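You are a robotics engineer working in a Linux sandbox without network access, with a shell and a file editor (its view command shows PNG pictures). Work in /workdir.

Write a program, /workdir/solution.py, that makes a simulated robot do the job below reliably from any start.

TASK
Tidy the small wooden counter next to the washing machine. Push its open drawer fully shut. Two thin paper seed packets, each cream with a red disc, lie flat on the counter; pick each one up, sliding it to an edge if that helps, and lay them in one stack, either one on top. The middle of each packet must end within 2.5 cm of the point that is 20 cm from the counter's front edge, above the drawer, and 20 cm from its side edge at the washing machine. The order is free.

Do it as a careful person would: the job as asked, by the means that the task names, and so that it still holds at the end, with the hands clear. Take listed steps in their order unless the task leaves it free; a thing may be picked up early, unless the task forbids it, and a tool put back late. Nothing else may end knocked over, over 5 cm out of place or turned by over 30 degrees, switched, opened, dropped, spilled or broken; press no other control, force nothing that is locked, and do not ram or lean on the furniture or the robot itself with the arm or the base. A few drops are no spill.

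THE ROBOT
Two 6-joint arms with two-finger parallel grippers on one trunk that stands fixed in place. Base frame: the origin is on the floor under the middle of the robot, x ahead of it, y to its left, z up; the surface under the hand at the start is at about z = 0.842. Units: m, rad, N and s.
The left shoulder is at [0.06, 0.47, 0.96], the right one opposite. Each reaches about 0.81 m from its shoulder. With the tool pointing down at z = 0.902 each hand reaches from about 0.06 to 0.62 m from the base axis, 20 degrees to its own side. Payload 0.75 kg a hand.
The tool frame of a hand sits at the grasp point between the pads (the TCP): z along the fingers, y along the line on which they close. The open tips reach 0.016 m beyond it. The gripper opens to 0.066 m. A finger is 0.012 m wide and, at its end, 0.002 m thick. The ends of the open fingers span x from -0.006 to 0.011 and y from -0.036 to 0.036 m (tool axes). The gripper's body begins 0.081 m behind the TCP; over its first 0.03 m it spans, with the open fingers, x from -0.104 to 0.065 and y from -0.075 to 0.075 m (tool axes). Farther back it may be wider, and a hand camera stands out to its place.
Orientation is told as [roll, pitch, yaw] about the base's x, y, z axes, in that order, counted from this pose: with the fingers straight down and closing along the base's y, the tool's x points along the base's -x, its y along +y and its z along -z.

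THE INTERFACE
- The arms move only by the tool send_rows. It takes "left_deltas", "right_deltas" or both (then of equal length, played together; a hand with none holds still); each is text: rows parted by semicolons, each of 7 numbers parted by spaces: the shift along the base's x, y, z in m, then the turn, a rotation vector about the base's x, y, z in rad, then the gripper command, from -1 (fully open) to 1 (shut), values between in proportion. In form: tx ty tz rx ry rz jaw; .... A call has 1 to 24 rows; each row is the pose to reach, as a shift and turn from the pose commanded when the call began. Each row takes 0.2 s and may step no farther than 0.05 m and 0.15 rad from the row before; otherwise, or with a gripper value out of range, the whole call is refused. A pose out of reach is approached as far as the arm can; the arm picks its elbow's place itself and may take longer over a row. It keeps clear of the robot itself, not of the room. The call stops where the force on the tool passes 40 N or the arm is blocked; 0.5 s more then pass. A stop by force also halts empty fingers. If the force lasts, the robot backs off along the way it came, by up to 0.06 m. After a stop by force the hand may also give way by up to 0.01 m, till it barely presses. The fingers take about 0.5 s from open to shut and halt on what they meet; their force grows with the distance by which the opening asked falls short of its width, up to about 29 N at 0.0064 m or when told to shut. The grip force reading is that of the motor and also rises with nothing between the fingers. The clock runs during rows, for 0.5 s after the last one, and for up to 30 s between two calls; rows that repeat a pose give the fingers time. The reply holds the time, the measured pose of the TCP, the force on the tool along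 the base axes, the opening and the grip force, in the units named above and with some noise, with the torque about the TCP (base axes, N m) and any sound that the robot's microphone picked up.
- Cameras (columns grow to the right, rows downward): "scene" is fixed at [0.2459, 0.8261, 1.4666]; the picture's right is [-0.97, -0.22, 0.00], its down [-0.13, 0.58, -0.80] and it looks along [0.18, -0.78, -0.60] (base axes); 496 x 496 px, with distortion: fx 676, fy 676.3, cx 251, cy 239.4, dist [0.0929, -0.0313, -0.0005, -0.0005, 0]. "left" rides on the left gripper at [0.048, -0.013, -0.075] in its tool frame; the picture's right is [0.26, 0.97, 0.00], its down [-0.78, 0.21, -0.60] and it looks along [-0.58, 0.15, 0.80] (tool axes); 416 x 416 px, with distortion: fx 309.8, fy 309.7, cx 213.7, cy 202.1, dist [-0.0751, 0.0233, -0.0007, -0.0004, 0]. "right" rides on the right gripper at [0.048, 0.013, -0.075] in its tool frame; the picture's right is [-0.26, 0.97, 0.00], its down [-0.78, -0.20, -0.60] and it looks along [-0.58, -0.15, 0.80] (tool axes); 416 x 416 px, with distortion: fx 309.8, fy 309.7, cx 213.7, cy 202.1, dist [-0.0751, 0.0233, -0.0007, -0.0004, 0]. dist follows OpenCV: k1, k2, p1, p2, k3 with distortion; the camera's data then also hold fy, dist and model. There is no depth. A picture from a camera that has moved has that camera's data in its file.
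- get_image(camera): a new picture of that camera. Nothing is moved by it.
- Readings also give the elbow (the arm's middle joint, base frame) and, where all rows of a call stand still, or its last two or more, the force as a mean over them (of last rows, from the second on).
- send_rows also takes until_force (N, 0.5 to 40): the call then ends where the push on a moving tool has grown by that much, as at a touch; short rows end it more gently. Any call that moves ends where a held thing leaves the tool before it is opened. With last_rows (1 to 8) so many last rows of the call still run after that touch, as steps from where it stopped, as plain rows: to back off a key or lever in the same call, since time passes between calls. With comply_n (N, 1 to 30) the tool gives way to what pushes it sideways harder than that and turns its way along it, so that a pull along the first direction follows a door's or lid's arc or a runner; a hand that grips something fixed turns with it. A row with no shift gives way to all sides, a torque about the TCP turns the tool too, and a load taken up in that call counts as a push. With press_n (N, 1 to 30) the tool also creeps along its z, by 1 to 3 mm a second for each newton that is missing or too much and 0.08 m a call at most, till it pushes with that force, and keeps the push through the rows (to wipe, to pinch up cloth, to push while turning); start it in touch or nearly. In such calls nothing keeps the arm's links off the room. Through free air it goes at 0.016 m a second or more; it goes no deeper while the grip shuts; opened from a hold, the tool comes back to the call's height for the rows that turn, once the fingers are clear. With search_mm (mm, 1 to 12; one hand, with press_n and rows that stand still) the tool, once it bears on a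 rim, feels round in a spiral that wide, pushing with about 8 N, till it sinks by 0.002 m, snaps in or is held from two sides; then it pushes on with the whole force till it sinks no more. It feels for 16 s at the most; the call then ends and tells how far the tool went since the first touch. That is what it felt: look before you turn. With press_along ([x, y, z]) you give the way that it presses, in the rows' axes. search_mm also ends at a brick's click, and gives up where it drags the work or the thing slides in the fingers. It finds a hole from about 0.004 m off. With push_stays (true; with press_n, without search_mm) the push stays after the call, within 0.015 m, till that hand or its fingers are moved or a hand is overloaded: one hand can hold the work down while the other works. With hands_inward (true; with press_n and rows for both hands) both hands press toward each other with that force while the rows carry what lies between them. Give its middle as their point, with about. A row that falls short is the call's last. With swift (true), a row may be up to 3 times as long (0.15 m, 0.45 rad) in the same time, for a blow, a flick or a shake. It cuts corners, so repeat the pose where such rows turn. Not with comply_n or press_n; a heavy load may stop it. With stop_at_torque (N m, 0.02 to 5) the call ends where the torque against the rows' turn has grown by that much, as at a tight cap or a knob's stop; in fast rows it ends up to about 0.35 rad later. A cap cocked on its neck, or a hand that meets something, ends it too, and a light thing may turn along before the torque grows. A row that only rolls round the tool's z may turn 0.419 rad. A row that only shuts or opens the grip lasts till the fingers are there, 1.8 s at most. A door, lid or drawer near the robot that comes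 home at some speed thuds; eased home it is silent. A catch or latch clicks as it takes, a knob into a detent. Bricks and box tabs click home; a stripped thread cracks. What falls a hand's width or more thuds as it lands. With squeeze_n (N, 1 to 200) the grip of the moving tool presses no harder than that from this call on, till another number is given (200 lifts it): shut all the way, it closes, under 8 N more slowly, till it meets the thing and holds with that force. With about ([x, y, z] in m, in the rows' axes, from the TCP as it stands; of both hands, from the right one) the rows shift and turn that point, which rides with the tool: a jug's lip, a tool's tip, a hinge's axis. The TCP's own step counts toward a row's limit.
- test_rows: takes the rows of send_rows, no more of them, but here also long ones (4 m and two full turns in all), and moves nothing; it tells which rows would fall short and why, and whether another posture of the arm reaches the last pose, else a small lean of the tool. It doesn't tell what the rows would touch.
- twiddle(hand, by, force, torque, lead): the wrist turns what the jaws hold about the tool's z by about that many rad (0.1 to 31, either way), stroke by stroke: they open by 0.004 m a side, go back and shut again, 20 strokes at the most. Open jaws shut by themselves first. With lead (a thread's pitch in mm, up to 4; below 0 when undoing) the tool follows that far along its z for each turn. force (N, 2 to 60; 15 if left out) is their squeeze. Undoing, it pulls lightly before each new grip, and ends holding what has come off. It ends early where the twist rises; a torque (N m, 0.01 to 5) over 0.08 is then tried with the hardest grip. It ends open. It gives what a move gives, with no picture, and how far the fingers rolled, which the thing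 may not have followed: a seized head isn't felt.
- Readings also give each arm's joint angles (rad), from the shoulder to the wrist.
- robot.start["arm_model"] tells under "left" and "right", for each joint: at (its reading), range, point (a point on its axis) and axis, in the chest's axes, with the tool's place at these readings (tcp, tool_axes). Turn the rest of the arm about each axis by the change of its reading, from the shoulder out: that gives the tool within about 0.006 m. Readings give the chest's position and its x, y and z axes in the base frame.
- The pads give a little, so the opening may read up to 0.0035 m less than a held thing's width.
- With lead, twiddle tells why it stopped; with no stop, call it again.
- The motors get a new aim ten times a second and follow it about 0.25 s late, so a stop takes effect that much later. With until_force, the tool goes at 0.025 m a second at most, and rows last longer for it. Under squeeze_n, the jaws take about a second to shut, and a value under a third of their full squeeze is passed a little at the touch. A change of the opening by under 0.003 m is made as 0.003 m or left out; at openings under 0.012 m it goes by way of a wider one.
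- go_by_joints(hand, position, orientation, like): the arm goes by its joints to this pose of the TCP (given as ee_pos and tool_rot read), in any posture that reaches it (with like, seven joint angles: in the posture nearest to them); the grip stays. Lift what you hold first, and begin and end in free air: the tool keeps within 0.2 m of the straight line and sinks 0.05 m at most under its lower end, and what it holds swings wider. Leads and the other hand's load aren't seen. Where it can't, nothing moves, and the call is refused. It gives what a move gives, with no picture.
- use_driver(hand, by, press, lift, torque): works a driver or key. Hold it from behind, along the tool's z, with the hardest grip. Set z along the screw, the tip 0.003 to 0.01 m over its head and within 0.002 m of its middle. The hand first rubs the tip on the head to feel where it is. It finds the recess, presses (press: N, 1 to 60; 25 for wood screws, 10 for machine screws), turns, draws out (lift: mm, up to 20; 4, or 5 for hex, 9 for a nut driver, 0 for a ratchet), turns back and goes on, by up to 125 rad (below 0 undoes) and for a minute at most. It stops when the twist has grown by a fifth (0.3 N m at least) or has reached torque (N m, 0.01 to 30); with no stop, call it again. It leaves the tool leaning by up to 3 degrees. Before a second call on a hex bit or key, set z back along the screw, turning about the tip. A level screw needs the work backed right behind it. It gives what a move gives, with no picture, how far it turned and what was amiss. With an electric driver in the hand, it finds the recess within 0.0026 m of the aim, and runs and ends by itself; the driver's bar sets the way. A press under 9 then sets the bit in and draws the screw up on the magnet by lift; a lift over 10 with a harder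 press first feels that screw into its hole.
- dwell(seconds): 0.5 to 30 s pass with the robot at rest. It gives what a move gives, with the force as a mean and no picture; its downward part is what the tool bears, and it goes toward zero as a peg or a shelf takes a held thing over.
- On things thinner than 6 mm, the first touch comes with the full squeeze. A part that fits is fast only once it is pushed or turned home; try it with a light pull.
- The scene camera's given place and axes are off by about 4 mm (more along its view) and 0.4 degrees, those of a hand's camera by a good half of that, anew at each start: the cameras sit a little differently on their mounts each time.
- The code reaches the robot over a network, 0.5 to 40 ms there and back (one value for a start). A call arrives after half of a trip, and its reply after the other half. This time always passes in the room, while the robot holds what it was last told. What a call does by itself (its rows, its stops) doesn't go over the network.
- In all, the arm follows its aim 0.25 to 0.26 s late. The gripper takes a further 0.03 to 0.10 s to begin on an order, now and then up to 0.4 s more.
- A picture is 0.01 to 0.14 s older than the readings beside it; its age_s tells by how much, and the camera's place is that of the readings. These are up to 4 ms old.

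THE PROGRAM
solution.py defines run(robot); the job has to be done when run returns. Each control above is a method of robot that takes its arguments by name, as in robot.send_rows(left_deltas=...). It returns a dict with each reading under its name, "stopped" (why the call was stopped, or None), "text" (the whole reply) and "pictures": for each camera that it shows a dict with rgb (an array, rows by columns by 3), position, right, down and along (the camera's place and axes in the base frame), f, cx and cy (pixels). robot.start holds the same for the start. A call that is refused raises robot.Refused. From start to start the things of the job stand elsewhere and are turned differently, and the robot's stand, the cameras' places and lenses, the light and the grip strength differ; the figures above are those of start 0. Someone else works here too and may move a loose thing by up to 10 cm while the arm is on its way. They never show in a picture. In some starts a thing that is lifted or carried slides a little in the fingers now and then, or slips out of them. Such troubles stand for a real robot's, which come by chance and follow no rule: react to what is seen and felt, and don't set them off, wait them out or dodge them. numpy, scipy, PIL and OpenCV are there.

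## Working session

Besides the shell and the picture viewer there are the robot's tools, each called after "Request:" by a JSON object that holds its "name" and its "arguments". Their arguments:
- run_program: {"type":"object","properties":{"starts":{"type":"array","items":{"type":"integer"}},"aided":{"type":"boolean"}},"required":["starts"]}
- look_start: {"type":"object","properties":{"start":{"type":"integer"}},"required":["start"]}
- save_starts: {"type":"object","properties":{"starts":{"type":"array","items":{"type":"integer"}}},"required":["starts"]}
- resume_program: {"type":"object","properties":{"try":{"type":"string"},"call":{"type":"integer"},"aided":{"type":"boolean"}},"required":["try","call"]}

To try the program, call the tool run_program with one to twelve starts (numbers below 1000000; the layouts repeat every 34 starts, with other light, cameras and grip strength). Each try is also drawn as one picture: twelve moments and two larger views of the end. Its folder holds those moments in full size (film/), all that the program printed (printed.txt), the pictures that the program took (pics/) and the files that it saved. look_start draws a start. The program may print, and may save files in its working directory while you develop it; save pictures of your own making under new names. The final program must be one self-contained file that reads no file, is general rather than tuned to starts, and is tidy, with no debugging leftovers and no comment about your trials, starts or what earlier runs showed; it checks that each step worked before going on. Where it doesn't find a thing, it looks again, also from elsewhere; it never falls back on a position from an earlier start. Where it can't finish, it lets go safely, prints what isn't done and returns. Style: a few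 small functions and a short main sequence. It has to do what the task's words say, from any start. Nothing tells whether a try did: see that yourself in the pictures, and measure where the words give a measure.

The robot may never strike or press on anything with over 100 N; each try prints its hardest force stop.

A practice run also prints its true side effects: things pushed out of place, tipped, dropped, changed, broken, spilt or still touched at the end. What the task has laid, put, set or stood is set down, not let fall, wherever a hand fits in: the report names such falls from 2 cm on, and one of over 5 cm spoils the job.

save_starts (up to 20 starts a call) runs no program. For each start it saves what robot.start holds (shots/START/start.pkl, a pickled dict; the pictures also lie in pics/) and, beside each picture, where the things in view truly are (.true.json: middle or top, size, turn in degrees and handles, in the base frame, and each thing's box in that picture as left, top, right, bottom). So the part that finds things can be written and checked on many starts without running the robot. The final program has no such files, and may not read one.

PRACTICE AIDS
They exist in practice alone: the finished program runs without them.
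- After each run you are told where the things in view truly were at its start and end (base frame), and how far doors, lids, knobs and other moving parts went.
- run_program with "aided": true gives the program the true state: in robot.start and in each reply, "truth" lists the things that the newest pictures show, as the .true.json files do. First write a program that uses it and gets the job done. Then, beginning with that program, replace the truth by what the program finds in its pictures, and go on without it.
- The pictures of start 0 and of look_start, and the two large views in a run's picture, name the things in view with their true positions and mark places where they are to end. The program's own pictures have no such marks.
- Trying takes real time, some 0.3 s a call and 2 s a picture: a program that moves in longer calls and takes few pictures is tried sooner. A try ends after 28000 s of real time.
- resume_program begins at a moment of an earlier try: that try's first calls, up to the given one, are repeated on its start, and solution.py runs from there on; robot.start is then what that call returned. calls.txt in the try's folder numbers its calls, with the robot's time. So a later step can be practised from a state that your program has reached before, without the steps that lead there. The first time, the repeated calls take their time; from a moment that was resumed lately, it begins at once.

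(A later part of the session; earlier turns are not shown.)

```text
truly, at the end (base frame, m): soap cupboard drawer middle [0.59, -0.02, 0.735], slid to -0.0 (shut 0.0, open 0.336); seed packet middle [0.621, 0.12, 0.856], its own corners [[0.665, 0.089, 0.855], [0.667, 0.148, 0.855], [0.577, 0.151, 0.855], [0.576, 0.091, 0.855]], 100% lying open; folding top top [0.65, -0.02, 0.855], turned -90.0 degrees; seed packet middle [0.619, 0.122, 0.856], its own corners [[0.664, 0.092, 0.856], [0.665, 0.152, 0.855], [0.575, 0.153, 0.855], [0.574, 0.093, 0.855]], 100% lying open; second peg jaw middle [0.551, -0.253, 0.869], turned to -0.0 degrees (shut 0.0, open 9.0); wooden clothes peg middle [0.551, -0.251, 0.862], turned -110.0 degrees; third peg jaw middle [0.583, -0.232, 0.869], turned to -0.0 degrees (shut 0.0, open 9.0); blue clothes peg middle [0.583, -0.234, 0.862], turned 79.0 degrees; seventh peg jaw middle [0.59, -0.285, 0.869], turned to -0.0 degrees (shut 0.0, open 9.0); wooden clothes peg middle [0.589, -0.287, 0.862], turned 57.0 degrees; sixth peg jaw middle [0.625, -0.245, 0.869], turned to -0.0 degrees (shut 0.0, open 9.0); peg basket middle [0.63, -0.265, 0.88], turned -87.0 degrees; ninth peg jaw middle [0.642, -0.242, 0.869], turned to -0.0 degrees (shut 0.0, open 9.0); fifth peg jaw middle [0.63, -0.306, 0.869], turned to -0.0 degrees (shut 0.0, open 9.0); yellow clothes peg middle [0.632, -0.307, 0.862], turned 164.0 degrees
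truly, parts that move: soap cupboard drawer slides from 0 (shut) to 336 (open) mm: 120 at the start, -0 to 120 on the way, -0 at the end; second peg jaw turns from 0 (shut) to 9 (open) degrees: -0 at the start, -0 to -0 on the way, -0 at the end; third peg jaw turns from 0 (shut) to 9 (open) degrees: -0 at the start, -0 to -0 on the way, -0 at the end; seventh peg jaw turns from 0 (shut) to 9 (open) degrees: -0 at the start, -0 to -0 on the way, -0 at the end; sixth peg jaw turns from 0 (shut) to 9 (open) degrees: -0 at the start, -0 to -0 on the way, -0 at the end; washing machine start button slides from 0 (shut) to 2 (open) mm: -0 at the start, -0 to -0 on the way, -0 at the end; ninth peg jaw turns from 0 (shut) to 9 (open) degrees: -0 at the start, -0 to -0 on the way, -0 at the end; fourth peg jaw turns from 0 (shut) to 9 (open) degrees: -0 at the start, -0 to -0 on the way, -0 at the end
Done: the drawer is shut and the seed packets lie stacked at the goal.

start 886188: the program ran to its end; ended at 148 s after 74 calls; force stops 1, the hardest at 40 N; side effects: none; picture: runs/041_start886188/film.png
truly, at the start (base frame, m): soap cupboard drawer middle [0.47, -0.02, 0.735], slid to 0.12 (shut 0.0, open 0.336); seed packet middle [0.53, 0.23, 0.856], its own corners [[0.575, 0.199, 0.855], [0.576, 0.259, 0.855], [0.486, 0.261, 0.855], [0.485, 0.201, 0.855]], 100% lying open; folding top top [0.65, -0.02, 0.855], turned -90.0 degrees; seed packet middle [0.52, -0.01, 0.856], its own corners [[0.563, -0.042, 0.855], [0.567, 0.017, 0.855], [0.477, 0.022, 0.855], [0.473, -0.037, 0.855]], 100% lying open; laundry soap bar middle [0.371, -0.059, 0.724], turned -94.0 degrees; laundry soap bar middle [0.37, -0.155, 0.724], turned -86.0 degrees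; laundry soap bar middle [0.369, 0.037, 0.724], turned -86.0 degrees; laundry soap bar middle [0.371, 0.231, 0.724], turned -88.0 degrees; laundry soap bar middle [0.371, 0.133, 0.724], turned -88.0 degrees; washing machine start button middle [0.334, 0.395, 0.76], slid to -0.0 (shut 0.0, open 0.002); second peg jaw middle [0.707, -0.218, 0.869], turned to -0.0 degrees (shut 0.0, open 9.0); third peg jaw middle [0.739, -0.197, 0.869], turned to -0.0 degrees (shut 0.0, open 9.0); blue clothes peg middle [0.739, -0.199, 0.862], turned 79.0 degrees
truly, at the end (base frame, m): soap cupboard drawer middle [0.59, -0.02, 0.735], slid to -0.0 (shut 0.0, open 0.336); seed packet middle [0.617, 0.122, 0.856], its own corners [[0.664, 0.095, 0.855], [0.66, 0.155, 0.855], [0.571, 0.15, 0.855], [0.574, 0.09, 0.855]], 100% lying open; folding top top [0.65, -0.02, 0.855], turned -90.0 degrees; seed packet middle [0.618, 0.125, 0.856], its own corners [[0.663, 0.095, 0.855], [0.664, 0.154, 0.855], [0.574, 0.155, 0.855], [0.573, 0.095, 0.856]], 100% lying open
truly, parts that move: soap cupboard drawer slides from 0 (shut) to 336 (open) mm: 120 at the start, -0 to 120 on the way, -0 at the end; washing machine start button slides from 0 (shut) to 2 (open) mm: -0 at the start, -0 to -0 on the way, -0 at the end; second peg jaw turns from 0 (shut) to 9 (open) degrees: -0 at the start, -0 to -0 on the way, -0 at the end; third peg jaw turns from 0 (shut) to 9 (open) degrees: -0 at the start, -0 to -0 on the way, -0 at the end; washing machine power button slides from 0 (shut) to 2 (open) mm: -0 at the start, -0 to -0 on the way, -0 at the end; soap cupboard left door turns from 0 (shut) to 92 (open) degrees: 0 at the start, 0 to 0 on the way, 0 at the end; sixth peg jaw turns from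 0 (shut) to 9 (open) degrees: -0 at the start, -0 to -0 on the way, -0 at the end; ninth peg jaw turns from 0 (shut) to 9 (open) degrees: -0 at the start, -0 to -0 on the way, -0 at the end
Done: the drawer is shut and the seed packets lie stacked at the goal.

start 900165: the program ran to its end; ended at 180 s after 97 calls; force stops 1, the hardest at 43 N; side effects: none; picture: runs/041_start900165/film.png
truly, at the start (base frame, m): soap cupboard drawer middle [0.52, -0.02, 0.735], slid to 0.12 (shut 0.0, open 0.336); seed packet middle [0.58, 0.23, 0.856], its own corners [[0.625, 0.199, 0.855], [0.626, 0.259, 0.855], [0.536, 0.261, 0.855], [0.535, 0.201, 0.855]], 100% lying open; folding top top [0.7, -0.02, 0.855], turned -90.0 degrees; seed packet middle [0.57, -0.01, 0.856], its own corners [[0.613, -0.042, 0.855], [0.617, 0.017, 0.855], [0.527, 0.022, 0.855], [0.523, -0.037, 0.855]], 100% lying open; second peg jaw middle [0.49, -0.218, 0.869], turned to -0.0 degrees (shut 0.0, open 9.0); wooden clothes peg middle [0.49, -0.216, 0.862], turned -110.0 degrees; third peg jaw middle [0.522, -0.197, 0.869], turned to -0.0 degrees (shut 0.0, open 9.0); blue clothes peg middle [0.522, -0.199, 0.862], turned 79.0 degrees; seventh peg jaw middle [0.529, -0.25, 0.869], turned to -0.0 degrees (shut 0.0, open 9.0); wooden clothes peg middle [0.528, -0.252, 0.862], turned 57.0 degrees; sixth peg jaw middle [0.564, -0.21, 0.869], turned to -0.0 degrees (shut 0.0, open 9.0); red clothes peg middle [0.564, -0.213, 0.862], turned 104.0 degrees; peg basket middle [0.569, -0.23, 0.88], turned -87.0 degrees; ninth peg jaw middle [0.581, -0.207, 0.869], turned to -0.0 degrees (shut 0.0, open 9.0); wooden clothes peg middle [0.581, -0.205, 0.862], turned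 -77.0 degrees; fifth peg jaw middle [0.569, -0.271, 0.869], turned to -0.0 degrees (shut 0.0, open 9.0)
truly, at the end (base frame, m): soap cupboard drawer middle [0.64, -0.02, 0.735], slid to -0.0 (shut 0.0, open 0.336); seed packet middle [0.663, 0.123, 0.856], its own corners [[0.708, 0.092, 0.855], [0.709, 0.152, 0.855], [0.619, 0.154, 0.855], [0.618, 0.094, 0.855]], 100% lying open; folding top top [0.7, -0.02, 0.855], turned -90.0 degrees; seed packet middle [0.664, 0.128, 0.856], its own corners [[0.709, 0.098, 0.856], [0.709, 0.158, 0.855], [0.619, 0.158, 0.855], [0.619, 0.098, 0.856]], 100% lying open; second peg jaw middle [0.49, -0.218, 0.869], turned to -0.0 degrees (shut 0.0, open 9.0); wooden clothes peg middle [0.49, -0.216, 0.862], turned -110.0 degrees; third peg jaw middle [0.522, -0.197, 0.869], turned to -0.0 degrees (shut 0.0, open 9.0); blue clothes peg middle [0.522, -0.199, 0.862], turned 79.0 degrees; seventh peg jaw middle [0.529, -0.25, 0.869], turned to -0.0 degrees (shut 0.0, open 9.0); wooden clothes peg middle [0.528, -0.252, 0.862], turned 57.0 degrees; sixth peg jaw middle [0.564, -0.21, 0.869], turned to -0.0 degrees (shut 0.0, open 9.0); red clothes peg middle [0.564, -0.213, 0.862], turned 104.0 degrees; peg basket middle [0.569, -0.23, 0.88], turned -87.0 degrees; fifth peg jaw middle [0.569, -0.271, 0.869], turned to -0.0 degrees (shut 0.0, open 9.0); yellow clothes peg middle [0.571, -0.272, 0.862], turned 164.0 degrees; ninth peg jaw middle [0.581, -0.207, 0.869], turned to -0.0 degrees (shut 0.0, open 9.0)
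truly, parts that move: soap cupboard drawer slides from 0 (shut) to 336 (open) mm: 120 at the start, -0 to 120 on the way, -0 at the end; second peg jaw turns from 0 (shut) to 9 (open) degrees: -0 at the start, -0 to -0 on the way, -0 at the end; third peg jaw turns from 0 (shut) to 9 (open) degrees: -0 at the start, -0 to -0 on the way, -0 at the end; seventh peg jaw turns from 0 (shut) to 9 (open) degrees: -0 at the start, -0 to -0 on the way, -0 at the end; sixth peg jaw turns from 0 (shut) to 9 (open) degrees: -0 at the start, -0 to -0 on the way, -0 at the end; ninth peg jaw turns from 0 (shut) to 9 (open) degrees: -0 at the start, -0 to -0 on the way, -0 at the end; fifth peg jaw turns from 0 (shut) to 9 (open) degrees: -0 at the start, -0 to -0 on the way, -0 at the end; washing machine start button slides from 0 (shut) to 2 (open) mm: -0 at the start, -0 to -0 on the way, -0 at the end
Done: the drawer is shut and the seed packets lie stacked at the goal.

start 914142: the program ran to its end; ended at 155 s after 82 calls; force stops 1, the hardest at 58 N; side effects: none; picture: runs/041_start914142/film.png
truly, at the start (base frame, m): soap cupboard drawer middle [0.52, 0.03, 0.735], slid to 0.12 (shut 0.0, open 0.336); seed packet middle [0.58, 0.28, 0.856], its own corners [[0.625, 0.249, 0.855], [0.625, 0.309, 0.855], [0.536, 0.311, 0.855], [0.535, 0.251, 0.855]], 100% lying open; folding top top [0.7, 0.03, 0.855], turned -90.0 degrees; seed packet middle [0.57, 0.04, 0.856], its own corners [[0.613, 0.008, 0.855], [0.617, 0.067, 0.855], [0.527, 0.073, 0.855], [0.523, 0.013, 0.855]], 100% lying open; second peg jaw middle [0.521, -0.168, 0.869], turned to -0.0 degrees (shut 0.0, open 9.0); wooden clothes peg middle [0.521, -0.166, 0.862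], turned -110.0 degrees; third peg jaw middle [0.553, -0.147, 0.869], turned to -0.0 degrees (shut 0.0, open 9.0); blue clothes peg middle [0.553, -0.149, 0.862], turned 79.0 degrees; seventh peg jaw middle [0.56, -0.2, 0.869], turned to -0.0 degrees (shut 0.0, open 9.0); wooden clothes peg middle [0.559, -0.202, 0.862], turned 57.0 degrees; sixth peg jaw middle [0.595, -0.16, 0.869], turned to -0.0 degrees (shut 0.0, open 9.0); laundry soap bar middle [0.42, -0.105, 0.724], turned -86.0 degrees; red clothes peg middle [0.595, -0.162, 0.862], turned 104.0 degrees; peg basket middle [0.6, -0.18, 0.88], turned -87.0 degrees; laundry soap bar middle [0.421, -0.009, 0.724], turned -94.0 degrees; ninth peg jaw middle [0.612, -0.157, 0.869], turned to -0.0 degrees (shut 0.0, open 9.0)
truly, at the end (base frame, m): soap cupboard drawer middle [0.64, 0.03, 0.735], slid to -0.0 (shut 0.0, open 0.336); seed packet middle [0.67, 0.172, 0.856], its own corners [[0.714, 0.141, 0.855], [0.715, 0.201, 0.855], [0.625, 0.203, 0.855], [0.624, 0.143, 0.855]], 100% lying open; folding top top [0.7, 0.03, 0.855], turned -90.0 degrees; seed packet middle [0.675, 0.168, 0.856], its own corners [[0.719, 0.137, 0.855], [0.721, 0.197, 0.855], [0.631, 0.199, 0.856], [0.629, 0.139, 0.856]], 100% lying open; second peg jaw middle [0.521, -0.168, 0.869], turned to -0.0 degrees (shut 0.0, open 9.0); third peg jaw middle [0.553, -0.147, 0.869], turned to -0.0 degrees (shut 0.0, open 9.0); seventh peg jaw middle [0.56, -0.2, 0.869], turned to -0.0 degrees (shut 0.0, open 9.0); wooden clothes peg middle [0.559, -0.202, 0.862], turned 57.0 degrees; washing machine start button middle [0.384, 0.445, 0.76], slid to -0.0 (shut 0.0, open 0.002); sixth peg jaw middle [0.595, -0.16, 0.869], turned to -0.0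 degrees (shut 0.0, open 9.0); fifth peg jaw middle [0.6, -0.221, 0.869], turned to -0.0 degrees (shut 0.0, open 9.0); peg basket middle [0.6, -0.18, 0.88], turned -87.0 degrees; yellow clothes peg middle [0.602, -0.222, 0.862], turned 164.0 degrees; ninth peg jaw middle [0.612, -0.157, 0.869], turned to -0.0 degrees (shut 0.0, open 9.0); first peg jaw middle [0.645, -0.197, 0.869], turned to -0.0 degrees (shut 0.0, open 9.0); red clothes peg middle [0.646, -0.199, 0.862], turned 109.0 degrees
truly, parts that move: soap cupboard drawer slides from 0 (shut) to 336 (open) mm: 120 at the start, -0 to 120 on the way, -0 at the end; second peg jaw turns from 0 (shut) to 9 (open) degrees: -0 at the start, -0 to -0 on the way, -0 at the end; third peg jaw turns from 0 (shut) to 9 (open) degrees: -0 at the start, -0 to -0 on the way, -0 at the end; seventh peg jaw turns from 0 (shut) to 9 (open) degrees: -0 at the start, -0 to -0 on the way, -0 at the end; sixth peg jaw turns from 0 (shut) to 9 (open) degrees: -0 at the start, -0 to -0 on the way, -0 at the end; ninth peg jaw turns from 0 (shut) to 9 (open) degrees: -0 at the start, -0 to -0 on the way, -0 at the end; fifth peg jaw turns from 0 (shut) to 9 (open) degrees: -0 at the start, -0 to -0 on the way, -0 at the end; washing machine start button slides from 0 (shut) to 2 (open) mm: -0 at the start, -0 to -0 on the way, -0 at the end
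Done: the drawer is shut and the seed packets lie stacked at the goal.

start 928119: the program ran to its end; ended at 155 s after 82 calls; force stops 1, the hardest at 40 N; side effects: none; picture: runs/041_start928119/film.png
truly, at the start (base frame, m): soap cupboard drawer middle [0.47, 0.03, 0.735], slid to 0.12 (shut 0.0, open 0.336); seed packet middle [0.53, 0.28, 0.856], its own corners [[0.575, 0.249, 0.855], [0.575, 0.309, 0.855], [0.486, 0.311, 0.855], [0.485, 0.251, 0.855]], 100% lying open; folding top top [0.65, 0.03, 0.855], turned -90.0 degrees; seed packet middle [0.52, 0.04, 0.856], its own corners [[0.563, 0.008, 0.855], [0.567, 0.067, 0.855], [0.477, 0.073, 0.855], [0.473, 0.013, 0.855]], 100% lying open; second peg jaw middle [0.551, -0.125, 0.869], turned to -0.0 degrees (shut 0.0, open 9.0); third peg jaw middle [0.583, -0.104, 0.869], turned to -0.0 degrees (shut 0.0, open 9.0); blue clothes peg middle [0.583, -0.106, 0.862], turned 79.0 degrees; laundry soap bar middle [0.37, -0.105, 0.724], turned -86.0 degrees; seventh peg jaw middle [0.59, -0.157, 0.869], turned to -0.0 degrees (shut 0.0, open 9.0); wooden clothes peg middle [0.589, -0.159, 0.862], turned 57.0 degrees; laundry soap bar middle [0.371, -0.009, 0.724], turned -94.0 degrees; sixth peg jaw middle [0.625, -0.117, 0.869], turned to -0.0 degrees (shut 0.0, open 9.0); red clothes peg middle [0.625, -0.119, 0.862], turned 104.0 degrees; peg basket middle [0.63, -0.137, 0.88], turned -87.0 degrees; fifth peg jaw middle [0.63, -0.178, 0.869], turned to -0.0 degrees (shut 0.0, open 9.0); ninth peg jaw middle [0.642, -0.114, 0.869], turned to -0.0 degrees (shut 0.0, open 9.0)
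truly, at the end (base frame, m): soap cupboard drawer middle [0.59, 0.03, 0.735], slid to -0.0 (shut 0.0, open 0.336); seed packet middle [0.615, 0.17, 0.856], its own corners [[0.661, 0.141, 0.855], [0.659, 0.201, 0.855], [0.569, 0.199, 0.857], [0.571, 0.139, 0.855]], 100% lying open; folding top top [0.65, 0.03, 0.855], turned -90.0 degrees; seed packet middle [0.619, 0.17, 0.856], its own corners [[0.665, 0.141, 0.855], [0.664, 0.201, 0.855], [0.574, 0.199, 0.857], [0.575, 0.139, 0.855]], 100% lying open; second peg jaw middle [0.551, -0.125, 0.869], turned to -0.0 degrees (shut 0.0, open 9.0); seventh peg jaw middle [0.59, -0.157, 0.869], turned to -0.0 degrees (shut 0.0, open 9.0); wooden clothes peg middle [0.589, -0.159, 0.862], turned 57.0 degrees; third peg jaw middle [0.583, -0.104, 0.869], turned to -0.0 degrees (shut 0.0, open 9.0); fifth peg jaw middle [0.63, -0.178, 0.869], turned to -0.0 degrees (shut 0.0, open 9.0); yellow clothes peg middle [0.632, -0.179, 0.862], turned 164.0 degrees; sixth peg jaw middle [0.625, -0.117, 0.869], turned to -0.0 degrees (shut 0.0, open 9.0); peg basket middle [0.63, -0.137, 0.88], turned -87.0 degrees; ninth peg jaw middle [0.642, -0.114, 0.869], turned to -0.0 degrees (shut 0.0, open 9.0)
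truly, parts that move: soap cupboard drawer slides from 0 (shut) to 336 (open) mm: 120 at the start, -0 to 120 on the way, -0 at the end; second peg jaw turns from 0 (shut) to 9 (open) degrees: -0 at the start, -0 to -0 on the way, -0 at the end; third peg jaw turns from 0 (shut) to 9 (open) degrees: -0 at the start, -0 to -0 on the way, -0 at the end; seventh peg jaw turns from 0 (shut) to 9 (open) degrees: -0 at the start, -0 to -0 on the way, -0 at the end; sixth peg jaw turns from 0 (shut) to 9 (open) degrees: -0 at the start, -0 to -0 on the way, -0 at the end; fifth peg jaw turns from 0 (shut) to 9 (open) degrees: -0 at the start, -0 to -0 on the way, -0 at the end; ninth peg jaw turns from 0 (shut) to 9 (open) degrees: -0 at the start, -0 to -0 on the way, -0 at the end; washing machine start button slides from 0 (shut) to 2 (open) mm: -0 at the start, -0 to -0 on the way, -0 at the end
Done: the drawer is shut and the seed packets lie stacked at the goal.

start 942096: the program ran to its end; ended at 147 s after 77 calls; force stops 1, the hardest at 40 N; side effects: none; picture: runs/041_start942096/film.png
truly, at the start (base frame, m): soap cupboard drawer middle [0.47, 0.03, 0.735], slid to 0.12 (shut 0.0, open 0.336); seed packet middle [0.53, 0.28, 0.856], its own corners [[0.575, 0.249, 0.855], [0.576, 0.309, 0.855], [0.486, 0.311, 0.855], [0.485, 0.251, 0.855]], 100% lying open; folding top top [0.65, 0.03, 0.855], turned -90.0 degrees; seed packet middle [0.52, 0.04, 0.856], its own corners [[0.563, 0.008, 0.855], [0.567, 0.067, 0.855], [0.477, 0.072, 0.855], [0.473, 0.013, 0.855]], 100% lying open; laundry soap bar middle [0.371, -0.009, 0.724], turned -94.0 degrees; laundry soap bar middle [0.37, -0.105, 0.724], turned -86.0 degrees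; laundry soap bar middle [0.369, 0.087, 0.724], turned -86.0 degrees; second peg jaw middle [0.613, -0.168, 0.869], turned to -0.0 degrees (shut 0.0, open 9.0); third peg jaw middle [0.645, -0.147, 0.869], turned to -0.0 degrees (shut 0.0, open 9.0); blue clothes peg middle [0.645, -0.149, 0.862], turned 79.0 degrees; laundry soap bar middle [0.371, 0.183, 0.724], turned -88.0 degrees; seventh peg jaw middle [0.652, -0.2, 0.869], turned to -0.0 degrees (shut 0.0, open 9.0); wooden clothes peg middle [0.651, -0.202, 0.862], turned 57.0 degrees; sixth peg jaw middle [0.687, -0.16, 0.869], turned to -0.0 degrees (shut 0.0, open 9.0); laundry soap bar middle [0.371, 0.281, 0.724], turned -88.0 degrees; red clothes peg middle [0.687, -0.163, 0.862], turned 104.0 degrees
truly, at the end (base frame, m): soap cupboard drawer middle [0.59, 0.03, 0.735], slid to -0.0 (shut 0.0, open 0.336); seed packet middle [0.619, 0.176, 0.856], its own corners [[0.664, 0.146, 0.855], [0.663, 0.206, 0.855], [0.574, 0.205, 0.855], [0.574, 0.145, 0.855]], 100% lying open; folding top top [0.65, 0.03, 0.855], turned -90.0 degrees; seed packet middle [0.615, 0.18, 0.856], its own corners [[0.66, 0.149, 0.856], [0.661, 0.209, 0.855], [0.571, 0.21, 0.855], [0.57, 0.15, 0.855]], 100% lying open; second peg jaw middle [0.613, -0.168, 0.869], turned to -0.0 degrees (shut 0.0, open 9.0); third peg jaw middle [0.645, -0.147, 0.869], turned to -0.0 degrees (shut 0.0, open 9.0); seventh peg jaw middle [0.652, -0.2, 0.869], turned to -0.0 degrees (shut 0.0, open 9.0); wooden clothes peg middle [0.651, -0.202, 0.862], turned 57.0 degrees
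truly, parts that move: soap cupboard drawer slides from 0 (shut) to 336 (open) mm: 120 at the start, -0 to 120 on the way, -0 at the end; second peg jaw turns from 0 (shut) to 9 (open) degrees: -0 at the start, -0 to -0 on the way, -0 at the end; third peg jaw turns from 0 (shut) to 9 (open) degrees: -0 at the start, -0 to -0 on the way, -0 at the end; seventh peg jaw turns from 0 (shut) to 9 (open) degrees: -0 at the start, -0 to -0 on the way, -0 at the end; sixth peg jaw turns from 0 (shut) to 9 (open) degrees: -0 at the start, -0 to -0 on the way, -0 at the end; washing machine start button slides from 0 (shut) to 2 (open) mm: -0 at the start, -0 to -0 on the way, -0 at the end; ninth peg jaw turns from 0 (shut) to 9 (open) degrees: -0 at the start, -0 to -0 on the way, -0 at the end; fourth peg jaw turns from 0 (shut) to 9 (open) degrees: -0 at the start, -0 to -0 on the way, -0 at the end
Done: the drawer is shut and the seed packets lie stacked at the goal.

start 956073: the program ran to its end; ended at 150 s after 76 calls; force stops 1, the hardest at 40 N; side effects: none; picture: runs/041_start956073/film.png
truly, at the start (base frame, m): soap cupboard drawer middle [0.47, 0.03, 0.735], slid to 0.12 (shut 0.0, open 0.336); seed packet middle [0.53, 0.28, 0.856], its own corners [[0.575, 0.249, 0.855], [0.576, 0.309, 0.855], [0.486, 0.311, 0.855], [0.485, 0.251, 0.855]], 100% lying open; folding top top [0.65, 0.03, 0.855], turned -90.0 degrees; seed packet middle [0.52, 0.04, 0.856], its own corners [[0.563, 0.008, 0.855], [0.567, 0.067, 0.855], [0.477, 0.072, 0.855], [0.473, 0.013, 0.855]], 100% lying open; laundry soap bar middle [0.37, -0.105, 0.724], turned -86.0 degrees; laundry soap bar middle [0.371, -0.009, 0.724], turned -94.0 degrees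; second peg jaw middle [0.588, -0.168, 0.869], turned to -0.0 degrees (shut 0.0, open 9.0); laundry soap bar middle [0.369, 0.087, 0.724], turned -86.0 degrees; third peg jaw middle [0.62, -0.147, 0.869], turned to -0.0 degrees (shut 0.0, open 9.0); blue clothes peg middle [0.62, -0.149, 0.862], turned 79.0 degrees; laundry soap bar middle [0.371, 0.183, 0.724], turned -88.0 degrees; seventh peg jaw middle [0.627, -0.2, 0.869], turned to -0.0 degrees (shut 0.0, open 9.0); laundry soap bar middle [0.371, 0.281, 0.724], turned -88.0 degrees; wooden clothes peg middle [0.626, -0.202, 0.862], turned 57.0 degrees; sixth peg jaw middle [0.662, -0.16, 0.869], turned to -0.0 degrees (shut 0.0, open 9.0); red clothes peg middle [0.662, -0.163, 0.862], turned 104.0 degrees
truly, at the end (base frame, m): soap cupboard drawer middle [0.59, 0.03, 0.735], slid to -0.0 (shut 0.0, open 0.336); seed packet middle [0.621, 0.173, 0.856], its own corners [[0.666, 0.142, 0.855], [0.666, 0.202, 0.855], [0.576, 0.203, 0.855], [0.576, 0.143, 0.855]], 100% lying open; folding top top [0.65, 0.03, 0.855], turned -90.0 degrees; seed packet middle [0.617, 0.174, 0.856], its own corners [[0.661, 0.143, 0.855], [0.662, 0.203, 0.856], [0.572, 0.204, 0.855], [0.571, 0.144, 0.855]], 100% lying open; washing machine start button middle [0.334, 0.445, 0.76], slid to -0.0 (shut 0.0, open 0.002); second peg jaw middle [0.588, -0.168, 0.869], turned to -0.0 degrees (shut 0.0, open 9.0); third peg jaw middle [0.62, -0.147, 0.869], turned to -0.0 degrees (shut 0.0, open 9.0); seventh peg jaw middle [0.627, -0.2, 0.869], turned to -0.0 degrees (shut 0.0, open 9.0); wooden clothes peg middle [0.626, -0.202, 0.862], turned 57.0 degrees; sixth peg jaw middle [0.662, -0.16, 0.869], turned to -0.0 degrees (shut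 0.0, open 9.0); peg basket middle [0.667, -0.18, 0.88], turned -87.0 degrees; fifth peg jaw middle [0.667, -0.221, 0.869], turned to -0.0 degrees (shut 0.0, open 9.0); yellow clothes peg middle [0.669, -0.222, 0.862], turned 164.0 degrees
truly, parts that move: soap cupboard drawer slides from 0 (shut) to 336 (open) mm: 120 at the start, -0 to 120 on the way, -0 at the end; second peg jaw turns from 0 (shut) to 9 (open) degrees: -0 at the start, -0 to -0 on the way, -0 at the end; third peg jaw turns from 0 (shut) to 9 (open) degrees: -0 at the start, -0 to -0 on the way, -0 at the end; seventh peg jaw turns from 0 (shut) to 9 (open) degrees: -0 at the start, -0 to -0 on the way, -0 at the end; sixth peg jaw turns from 0 (shut) to 9 (open) degrees: -0 at the start, -0 to -0 on the way, -0 at the end; washing machine start button slides from 0 (shut) to 2 (open) mm: -0 at the start, -0 to -0 on the way, -0 at the end; washing machine power button slides from 0 (shut) to 2 (open) mm: -0 at the start, -0 to -0 on the way, -0 at the end; soap cupboard left door turns from 0 (shut) to 92 (open) degrees: 0 at the start, 0 to 0 on the way, 0 at the end
Done: the drawer is shut and the seed packets lie stacked at the goal.

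start 970050: the program ran to its end; ended at 149 s after 75 calls; force stops 1, the hardest at 40 N; side effects: none; picture: runs/041_start970050/film.png
truly, at the start (base frame, m): soap cupboard drawer middle [0.52, -0.02, 0.735], slid to 0.12 (shut 0.0, open 0.336); seed packet middle [0.58, 0.23, 0.856], its own corners [[0.625, 0.199, 0.855], [0.626, 0.259, 0.855], [0.536, 0.261, 0.855], [0.535, 0.201, 0.855]], 100% lying open; folding top top [0.7, -0.02, 0.855], turned -90.0 degrees; seed packet middle [0.57, -0.01, 0.856], its own corners [[0.613, -0.042, 0.855], [0.617, 0.017, 0.855], [0.527, 0.022, 0.855], [0.523, -0.037, 0.855]], 100% lying open; second peg jaw middle [0.537, -0.218, 0.869], turned to -0.0 degrees (shut 0.0, open 9.0); wooden clothes peg middle [0.537, -0.216, 0.862], turned -110.0 degrees; third peg jaw middle [0.569, -0.197, 0.869], turned to -0.0 degrees (shut 0.0, open 9.0); blue clothes peg middle [0.569, -0.199, 0.862], turned 79.0 degrees; laundry soap bar middle [0.421, 0.133, 0.724], turned -88.0 degrees; laundry soap bar middle [0.421, -0.059, 0.724], turned -94.0 degrees; laundry soap bar middle [0.42, -0.155, 0.724], turned -86.0 degrees; laundry soap bar middle [0.419, 0.037, 0.724], turned -86.0 degrees; seventh peg jaw middle [0.576, -0.25, 0.869], turned to -0.0 degrees (shut 0.0, open 9.0); laundry soap bar middle [0.421, 0.231, 0.724], turned -88.0 degrees; wooden clothes peg middle [0.575, -0.252, 0.862], turned 57.0 degrees; sixth peg jaw middle [0.611, -0.21, 0.869], turned to -0.0 degrees (shut 0.0, open 9.0)
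truly, at the end (base frame, m): soap cupboard drawer middle [0.64, -0.02, 0.735], slid to -0.0 (shut 0.0, open 0.336); seed packet middle [0.668, 0.121, 0.856], its own corners [[0.713, 0.091, 0.855], [0.713, 0.151, 0.855], [0.623, 0.151, 0.855], [0.623, 0.092, 0.855]], 100% lying open; folding top top [0.7, -0.02, 0.855], turned -90.0 degrees; seed packet middle [0.67, 0.117, 0.856], its own corners [[0.716, 0.089, 0.855], [0.713, 0.149, 0.855], [0.623, 0.145, 0.856], [0.626, 0.085, 0.855]], 100% lying open; second peg jaw middle [0.537, -0.218, 0.869], turned to -0.0 degrees (shut 0.0, open 9.0); wooden clothes peg middle [0.537, -0.216, 0.862], turned -110.0 degrees; third peg jaw middle [0.569, -0.197, 0.869], turned to -0.0 degrees (shut 0.0, open 9.0); blue clothes peg middle [0.569, -0.199, 0.862], turned 79.0 degrees; seventh peg jaw middle [0.576, -0.25, 0.869], turned to -0.0 degrees (shut 0.0, open 9.0); wooden clothes peg middle [0.575, -0.252, 0.862], turned 57.0 degrees; sixth peg jaw middle [0.611, -0.21, 0.869], turned to -0.0 degrees (shut 0.0, open 9.0); red clothes peg middle [0.611, -0.213, 0.862], turned 104.0 degrees; peg basket middle [0.616, -0.23, 0.88], turned -87.0 degrees; fifth peg jaw middle [0.616, -0.271, 0.869], turned to -0.0 degrees (shut 0.0, open 9.0); yellow clothes peg middle [0.618, -0.272, 0.862], turned 164.0 degrees; ninth peg jaw middle [0.628, -0.207, 0.869], turned to -0.0 degrees (shut 0.0, open 9.0)
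truly, parts that move: soap cupboard drawer slides from 0 (shut) to 336 (open) mm: 120 at the start, -0 to 120 on the way, -0 at the end; second peg jaw turns from 0 (shut) to 9 (open) degrees: -0 at the start, -0 to -0 on the way, -0 at the end; third peg jaw turns from 0 (shut) to 9 (open) degrees: -0 at the start, -0 to -0 on the way, -0 at the end; seventh peg jaw turns from 0 (shut) to 9 (open) degrees: -0 at the start, -0 to -0 on the way, -0 at the end; sixth peg jaw turns from 0 (shut) to 9 (open) degrees: -0 at the start, -0 to -0 on the way, -0 at the end; washing machine start button slides from 0 (shut) to 2 (open) mm: -0 at the start, -0 to -0 on the way, -0 at the end; washing machine power button slides from 0 (shut) to 2 (open) mm: -0 at the start, -0 to -0 on the way, -0 at the end; fifth peg jaw turns from 0 (shut) to 9 (open) degrees: -0 at the start, -0 to -0 on the way, -0 at the end
Done: the drawer is shut and the seed packets lie stacked at the goal.

start 984027: the program ran to its end; ended at 157 s after 81 calls; force stops 1, the hardest at 53 N; side effects: none; picture: runs/041_start984027/film.png
truly, at the start (base frame, m): soap cupboard drawer middle [0.47, 0.03, 0.735], slid to 0.12 (shut 0.0, open 0.336); seed packet middle [0.53, 0.28, 0.856], its own corners [[0.575, 0.249, 0.855], [0.575, 0.309, 0.855], [0.486, 0.311, 0.855], [0.485, 0.251, 0.855]], 100% lying open; folding top top [0.65, 0.03, 0.855], turned -90.0 degrees; seed packet middle [0.52, 0.04, 0.856], its own corners [[0.563, 0.008, 0.855], [0.567, 0.067, 0.855], [0.477, 0.073, 0.855], [0.473, 0.013, 0.855]], 100% lying open; second peg jaw middle [0.509, -0.168, 0.869], turned to -0.0 degrees (shut 0.0, open 9.0); wooden clothes peg middle [0.509, -0.166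, 0.862], turned -110.0 degrees; laundry soap bar middle [0.371, 0.281, 0.724], turned -88.0 degrees; laundry soap bar middle [0.371, 0.183, 0.724], turned -87.0 degrees; third peg jaw middle [0.541, -0.147, 0.869], turned to -0.0 degrees (shut 0.0, open 9.0); blue clothes peg middle [0.541, -0.149, 0.862], turned 79.0 degrees; washing machine start button middle [0.334, 0.445, 0.76], slid to -0.0 (shut 0.0, open 0.002); laundry soap bar middle [0.371, -0.009, 0.724], turned -94.0 degrees; laundry soap bar middle [0.37, -0.105, 0.724], turned -86.0 degrees; seventh peg jaw middle [0.548, -0.2, 0.869], turned to -0.0 degrees (shut 0.0, open 9.0); laundry soap bar middle [0.369, 0.087, 0.724], turned -86.0 degrees; wooden clothes peg middle [0.547, -0.202, 0.862], turned 57.0 degrees
truly, at the end (base frame, m): soap cupboard drawer middle [0.59, 0.03, 0.735], slid to -0.0 (shut 0.0, open 0.336); seed packet middle [0.62, 0.173, 0.856], its own corners [[0.665, 0.143, 0.855], [0.664, 0.203, 0.855], [0.574, 0.202, 0.855], [0.575, 0.142, 0.855]], 100% lying open; folding top top [0.65, 0.03, 0.855], turned -90.0 degrees; seed packet middle [0.619, 0.175, 0.856], its own corners [[0.664, 0.146, 0.856], [0.663, 0.206, 0.855], [0.573, 0.204, 0.855], [0.574, 0.144, 0.856]], 100% lying open; second peg jaw middle [0.509, -0.168, 0.869], turned to -0.0 degrees (shut 0.0, open 9.0); third peg jaw middle [0.541, -0.147, 0.869], turned to -0.0 degrees (shut 0.0, open 9.0); seventh peg jaw middle [0.548, -0.2, 0.869], turned to -0.0 degrees (shut 0.0, open 9.0); blue clothes peg middle [0.541, -0.149, 0.862], turned 79.0 degrees; wooden clothes peg middle [0.547, -0.202, 0.862], turned 57.0 degrees; sixth peg jaw middle [0.583, -0.16, 0.869], turned to -0.0 degrees (shut 0.0, open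 9.0); red clothes peg middle [0.583, -0.162, 0.862], turned 104.0 degrees; fifth peg jaw middle [0.588, -0.221, 0.869], turned to -0.0 degrees (shut 0.0, open 9.0); peg basket middle [0.588, -0.18, 0.88], turned -87.0 degrees; yellow clothes peg middle [0.59, -0.222, 0.862], turned 164.0 degrees; ninth peg jaw middle [0.6, -0.157, 0.869], turned to -0.0 degrees (shut 0.0, open 9.0); wooden clothes peg middle [0.6, -0.155, 0.862], turned -77.0 degrees
truly, parts that move: soap cupboard drawer slides from 0 (shut) to 336 (open) mm: 120 at the start, -0 to 120 on the way, -0 at the end; second peg jaw turns from 0 (shut) to 9 (open) degrees: -0 at the start, -0 to -0 on the way, -0 at the end; third peg jaw turns from 0 (shut) to 9 (open) degrees: -0 at the start, -0 to -0 on the way, -0 at the end; washing machine start button slides from 0 (shut) to 2 (open) mm: -0 at the start, -0 to -0 on the way, -0 at the end; seventh peg jaw turns from 0 (shut) to 9 (open) degrees: -0 at the start, -0 to -0 on the way, -0 at the end; sixth peg jaw turns from 0 (shut) to 9 (open) degrees: -0 at the start, -0 to -0 on the way, -0 at the end; fifth peg jaw turns from 0 (shut) to 9 (open) degrees: -0 at the start, -0 to -0 on the way, -0 at the end; fourth peg jaw turns from 0 (shut) to 9 (open) degrees: -0 at the start, -0 to -0 on the way, -0 at the end
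Done: the drawer is shut and the seed packets lie stacked at the goal.
```

```bash
cd /workdir && cut -c1-170 runs/041_start900165/calls.txt | sed -n 1,110p; ls runs/041_start900165 runs/041_start900165/pics
```

```text
1 2.9 s send_rows
2 6.1 s send_rows
3 9.0 s send_rows
4 12.2 s send_rows
5 12.2 s get_image
6 15.6 s send_rows
7 18.6 s send_rows
8 21.7 s send_rows
9 26.0 s send_rows
10 30.4 s send_rows
11 33.3 s send_rows
12 35.9 s send_rows
13 40.6 s send_rows
14 43.2 s send_rows
15 45.7 s send_rows
16 47.1 s send_rows
17 49.3 s send_rows
18 51.4 s send_rows
19 54.4 s send_rows
20 57.1 s send_rows
21 57.2 s get_image
22 58.4 s send_rows
23 58.4 s get_image
24 61.2 s send_rows
25 62.2 s send_rows
26 62.2 s get_image
27 63.5 s send_rows
28 66.0 s send_rows
29 66.0 s get_image
30 68.8 s send_rows
31 69.8 s send_rows
32 69.8 s get_image
33 71.3 s send_rows
34 72.6 s send_rows
35 75.6 s send_rows
36 79.9 s send_rows
37 81.3 s send_rows
38 82.8 s send_rows
39 84.0 s send_rows
40 86.3 s send_rows
41 86.3 s get_image
42 89.5 s send_rows
43 90.5 s send_rows
44 90.5 s get_image
45 91.5 s send_rows
46 93.1 s send_rows
47 95.2 s send_rows
48 96.8 s send_rows
49 99.1 s send_rows
50 101.5 s send_rows
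51 103.4 s send_rows
52 105.2 s send_rows
53 107.1 s send_rows
54 108.7 s send_rows
55 111.8 s send_rows
56 111.8 s get_image
57 115.4 s send_rows
58 116.4 s send_rows
59 116.4 s get_image
60 118.0 s send_rows
61 119.4 s send_rows
62 122.3 s send_rows
63 127.1 s send_rows
64 128.4 s send_rows
65 129.3 s send_rows
66 130.9 s send_rows
67 132.0 s send_rows
68 134.4 s send_rows
69 134.4 s get_image
70 137.6 s send_rows
71 138.6 s send_rows
72 138.6 s get_image
73 139.4 s send_rows
74 141.1 s send_rows
75 143.2 s send_rows
76 144.7 s send_rows
77 147.1 s send_rows
78 149.8 s send_rows
79 151.8 s send_rows
80 153.1 s send_rows
81 155.1 s send_rows
82 156.6 s send_rows
83 159.6 s send_rows
84 159.6 s get_image
85 163.0 s send_rows
86 163.9 s send_rows
87 164.0 s get_image
88 165.4 s send_rows
89 166.7 s send_rows
90 169.7 s send_rows
91 170.6 s send_rows
92 171.6 s send_rows
93 173.1 s send_rows
94 174.6 s send_rows
95 176.0 s send_rows
96 179.5 s send_rows
97 179.6 s get_image
runs/041_start900165:
calls.txt
film
film.png
pics
printed.txt
solution.py

runs/041_start900165/pics:
000_left.json
000_left.png
000_right.json
000_right.png
000_scene.json
000_scene.png
007_scene.json
007_scene.png
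030_scene.json
030_scene.png
032_scene.json
032_scene.png
035_left.json
035_left.png
039_scene.json
039_scene.png
042_left.json
042_left.png
054_scene.json
054_scene.png
057_left.json
057_left.png
073_scene.json
073_scene.png
076_left.json
076_left.png
089_scene.json
089_scene.png
092_left.json
092_left.png
106_scene.json
106_scene.png
109_left.json
109_left.png
121_scene.json
121_scene.png
```

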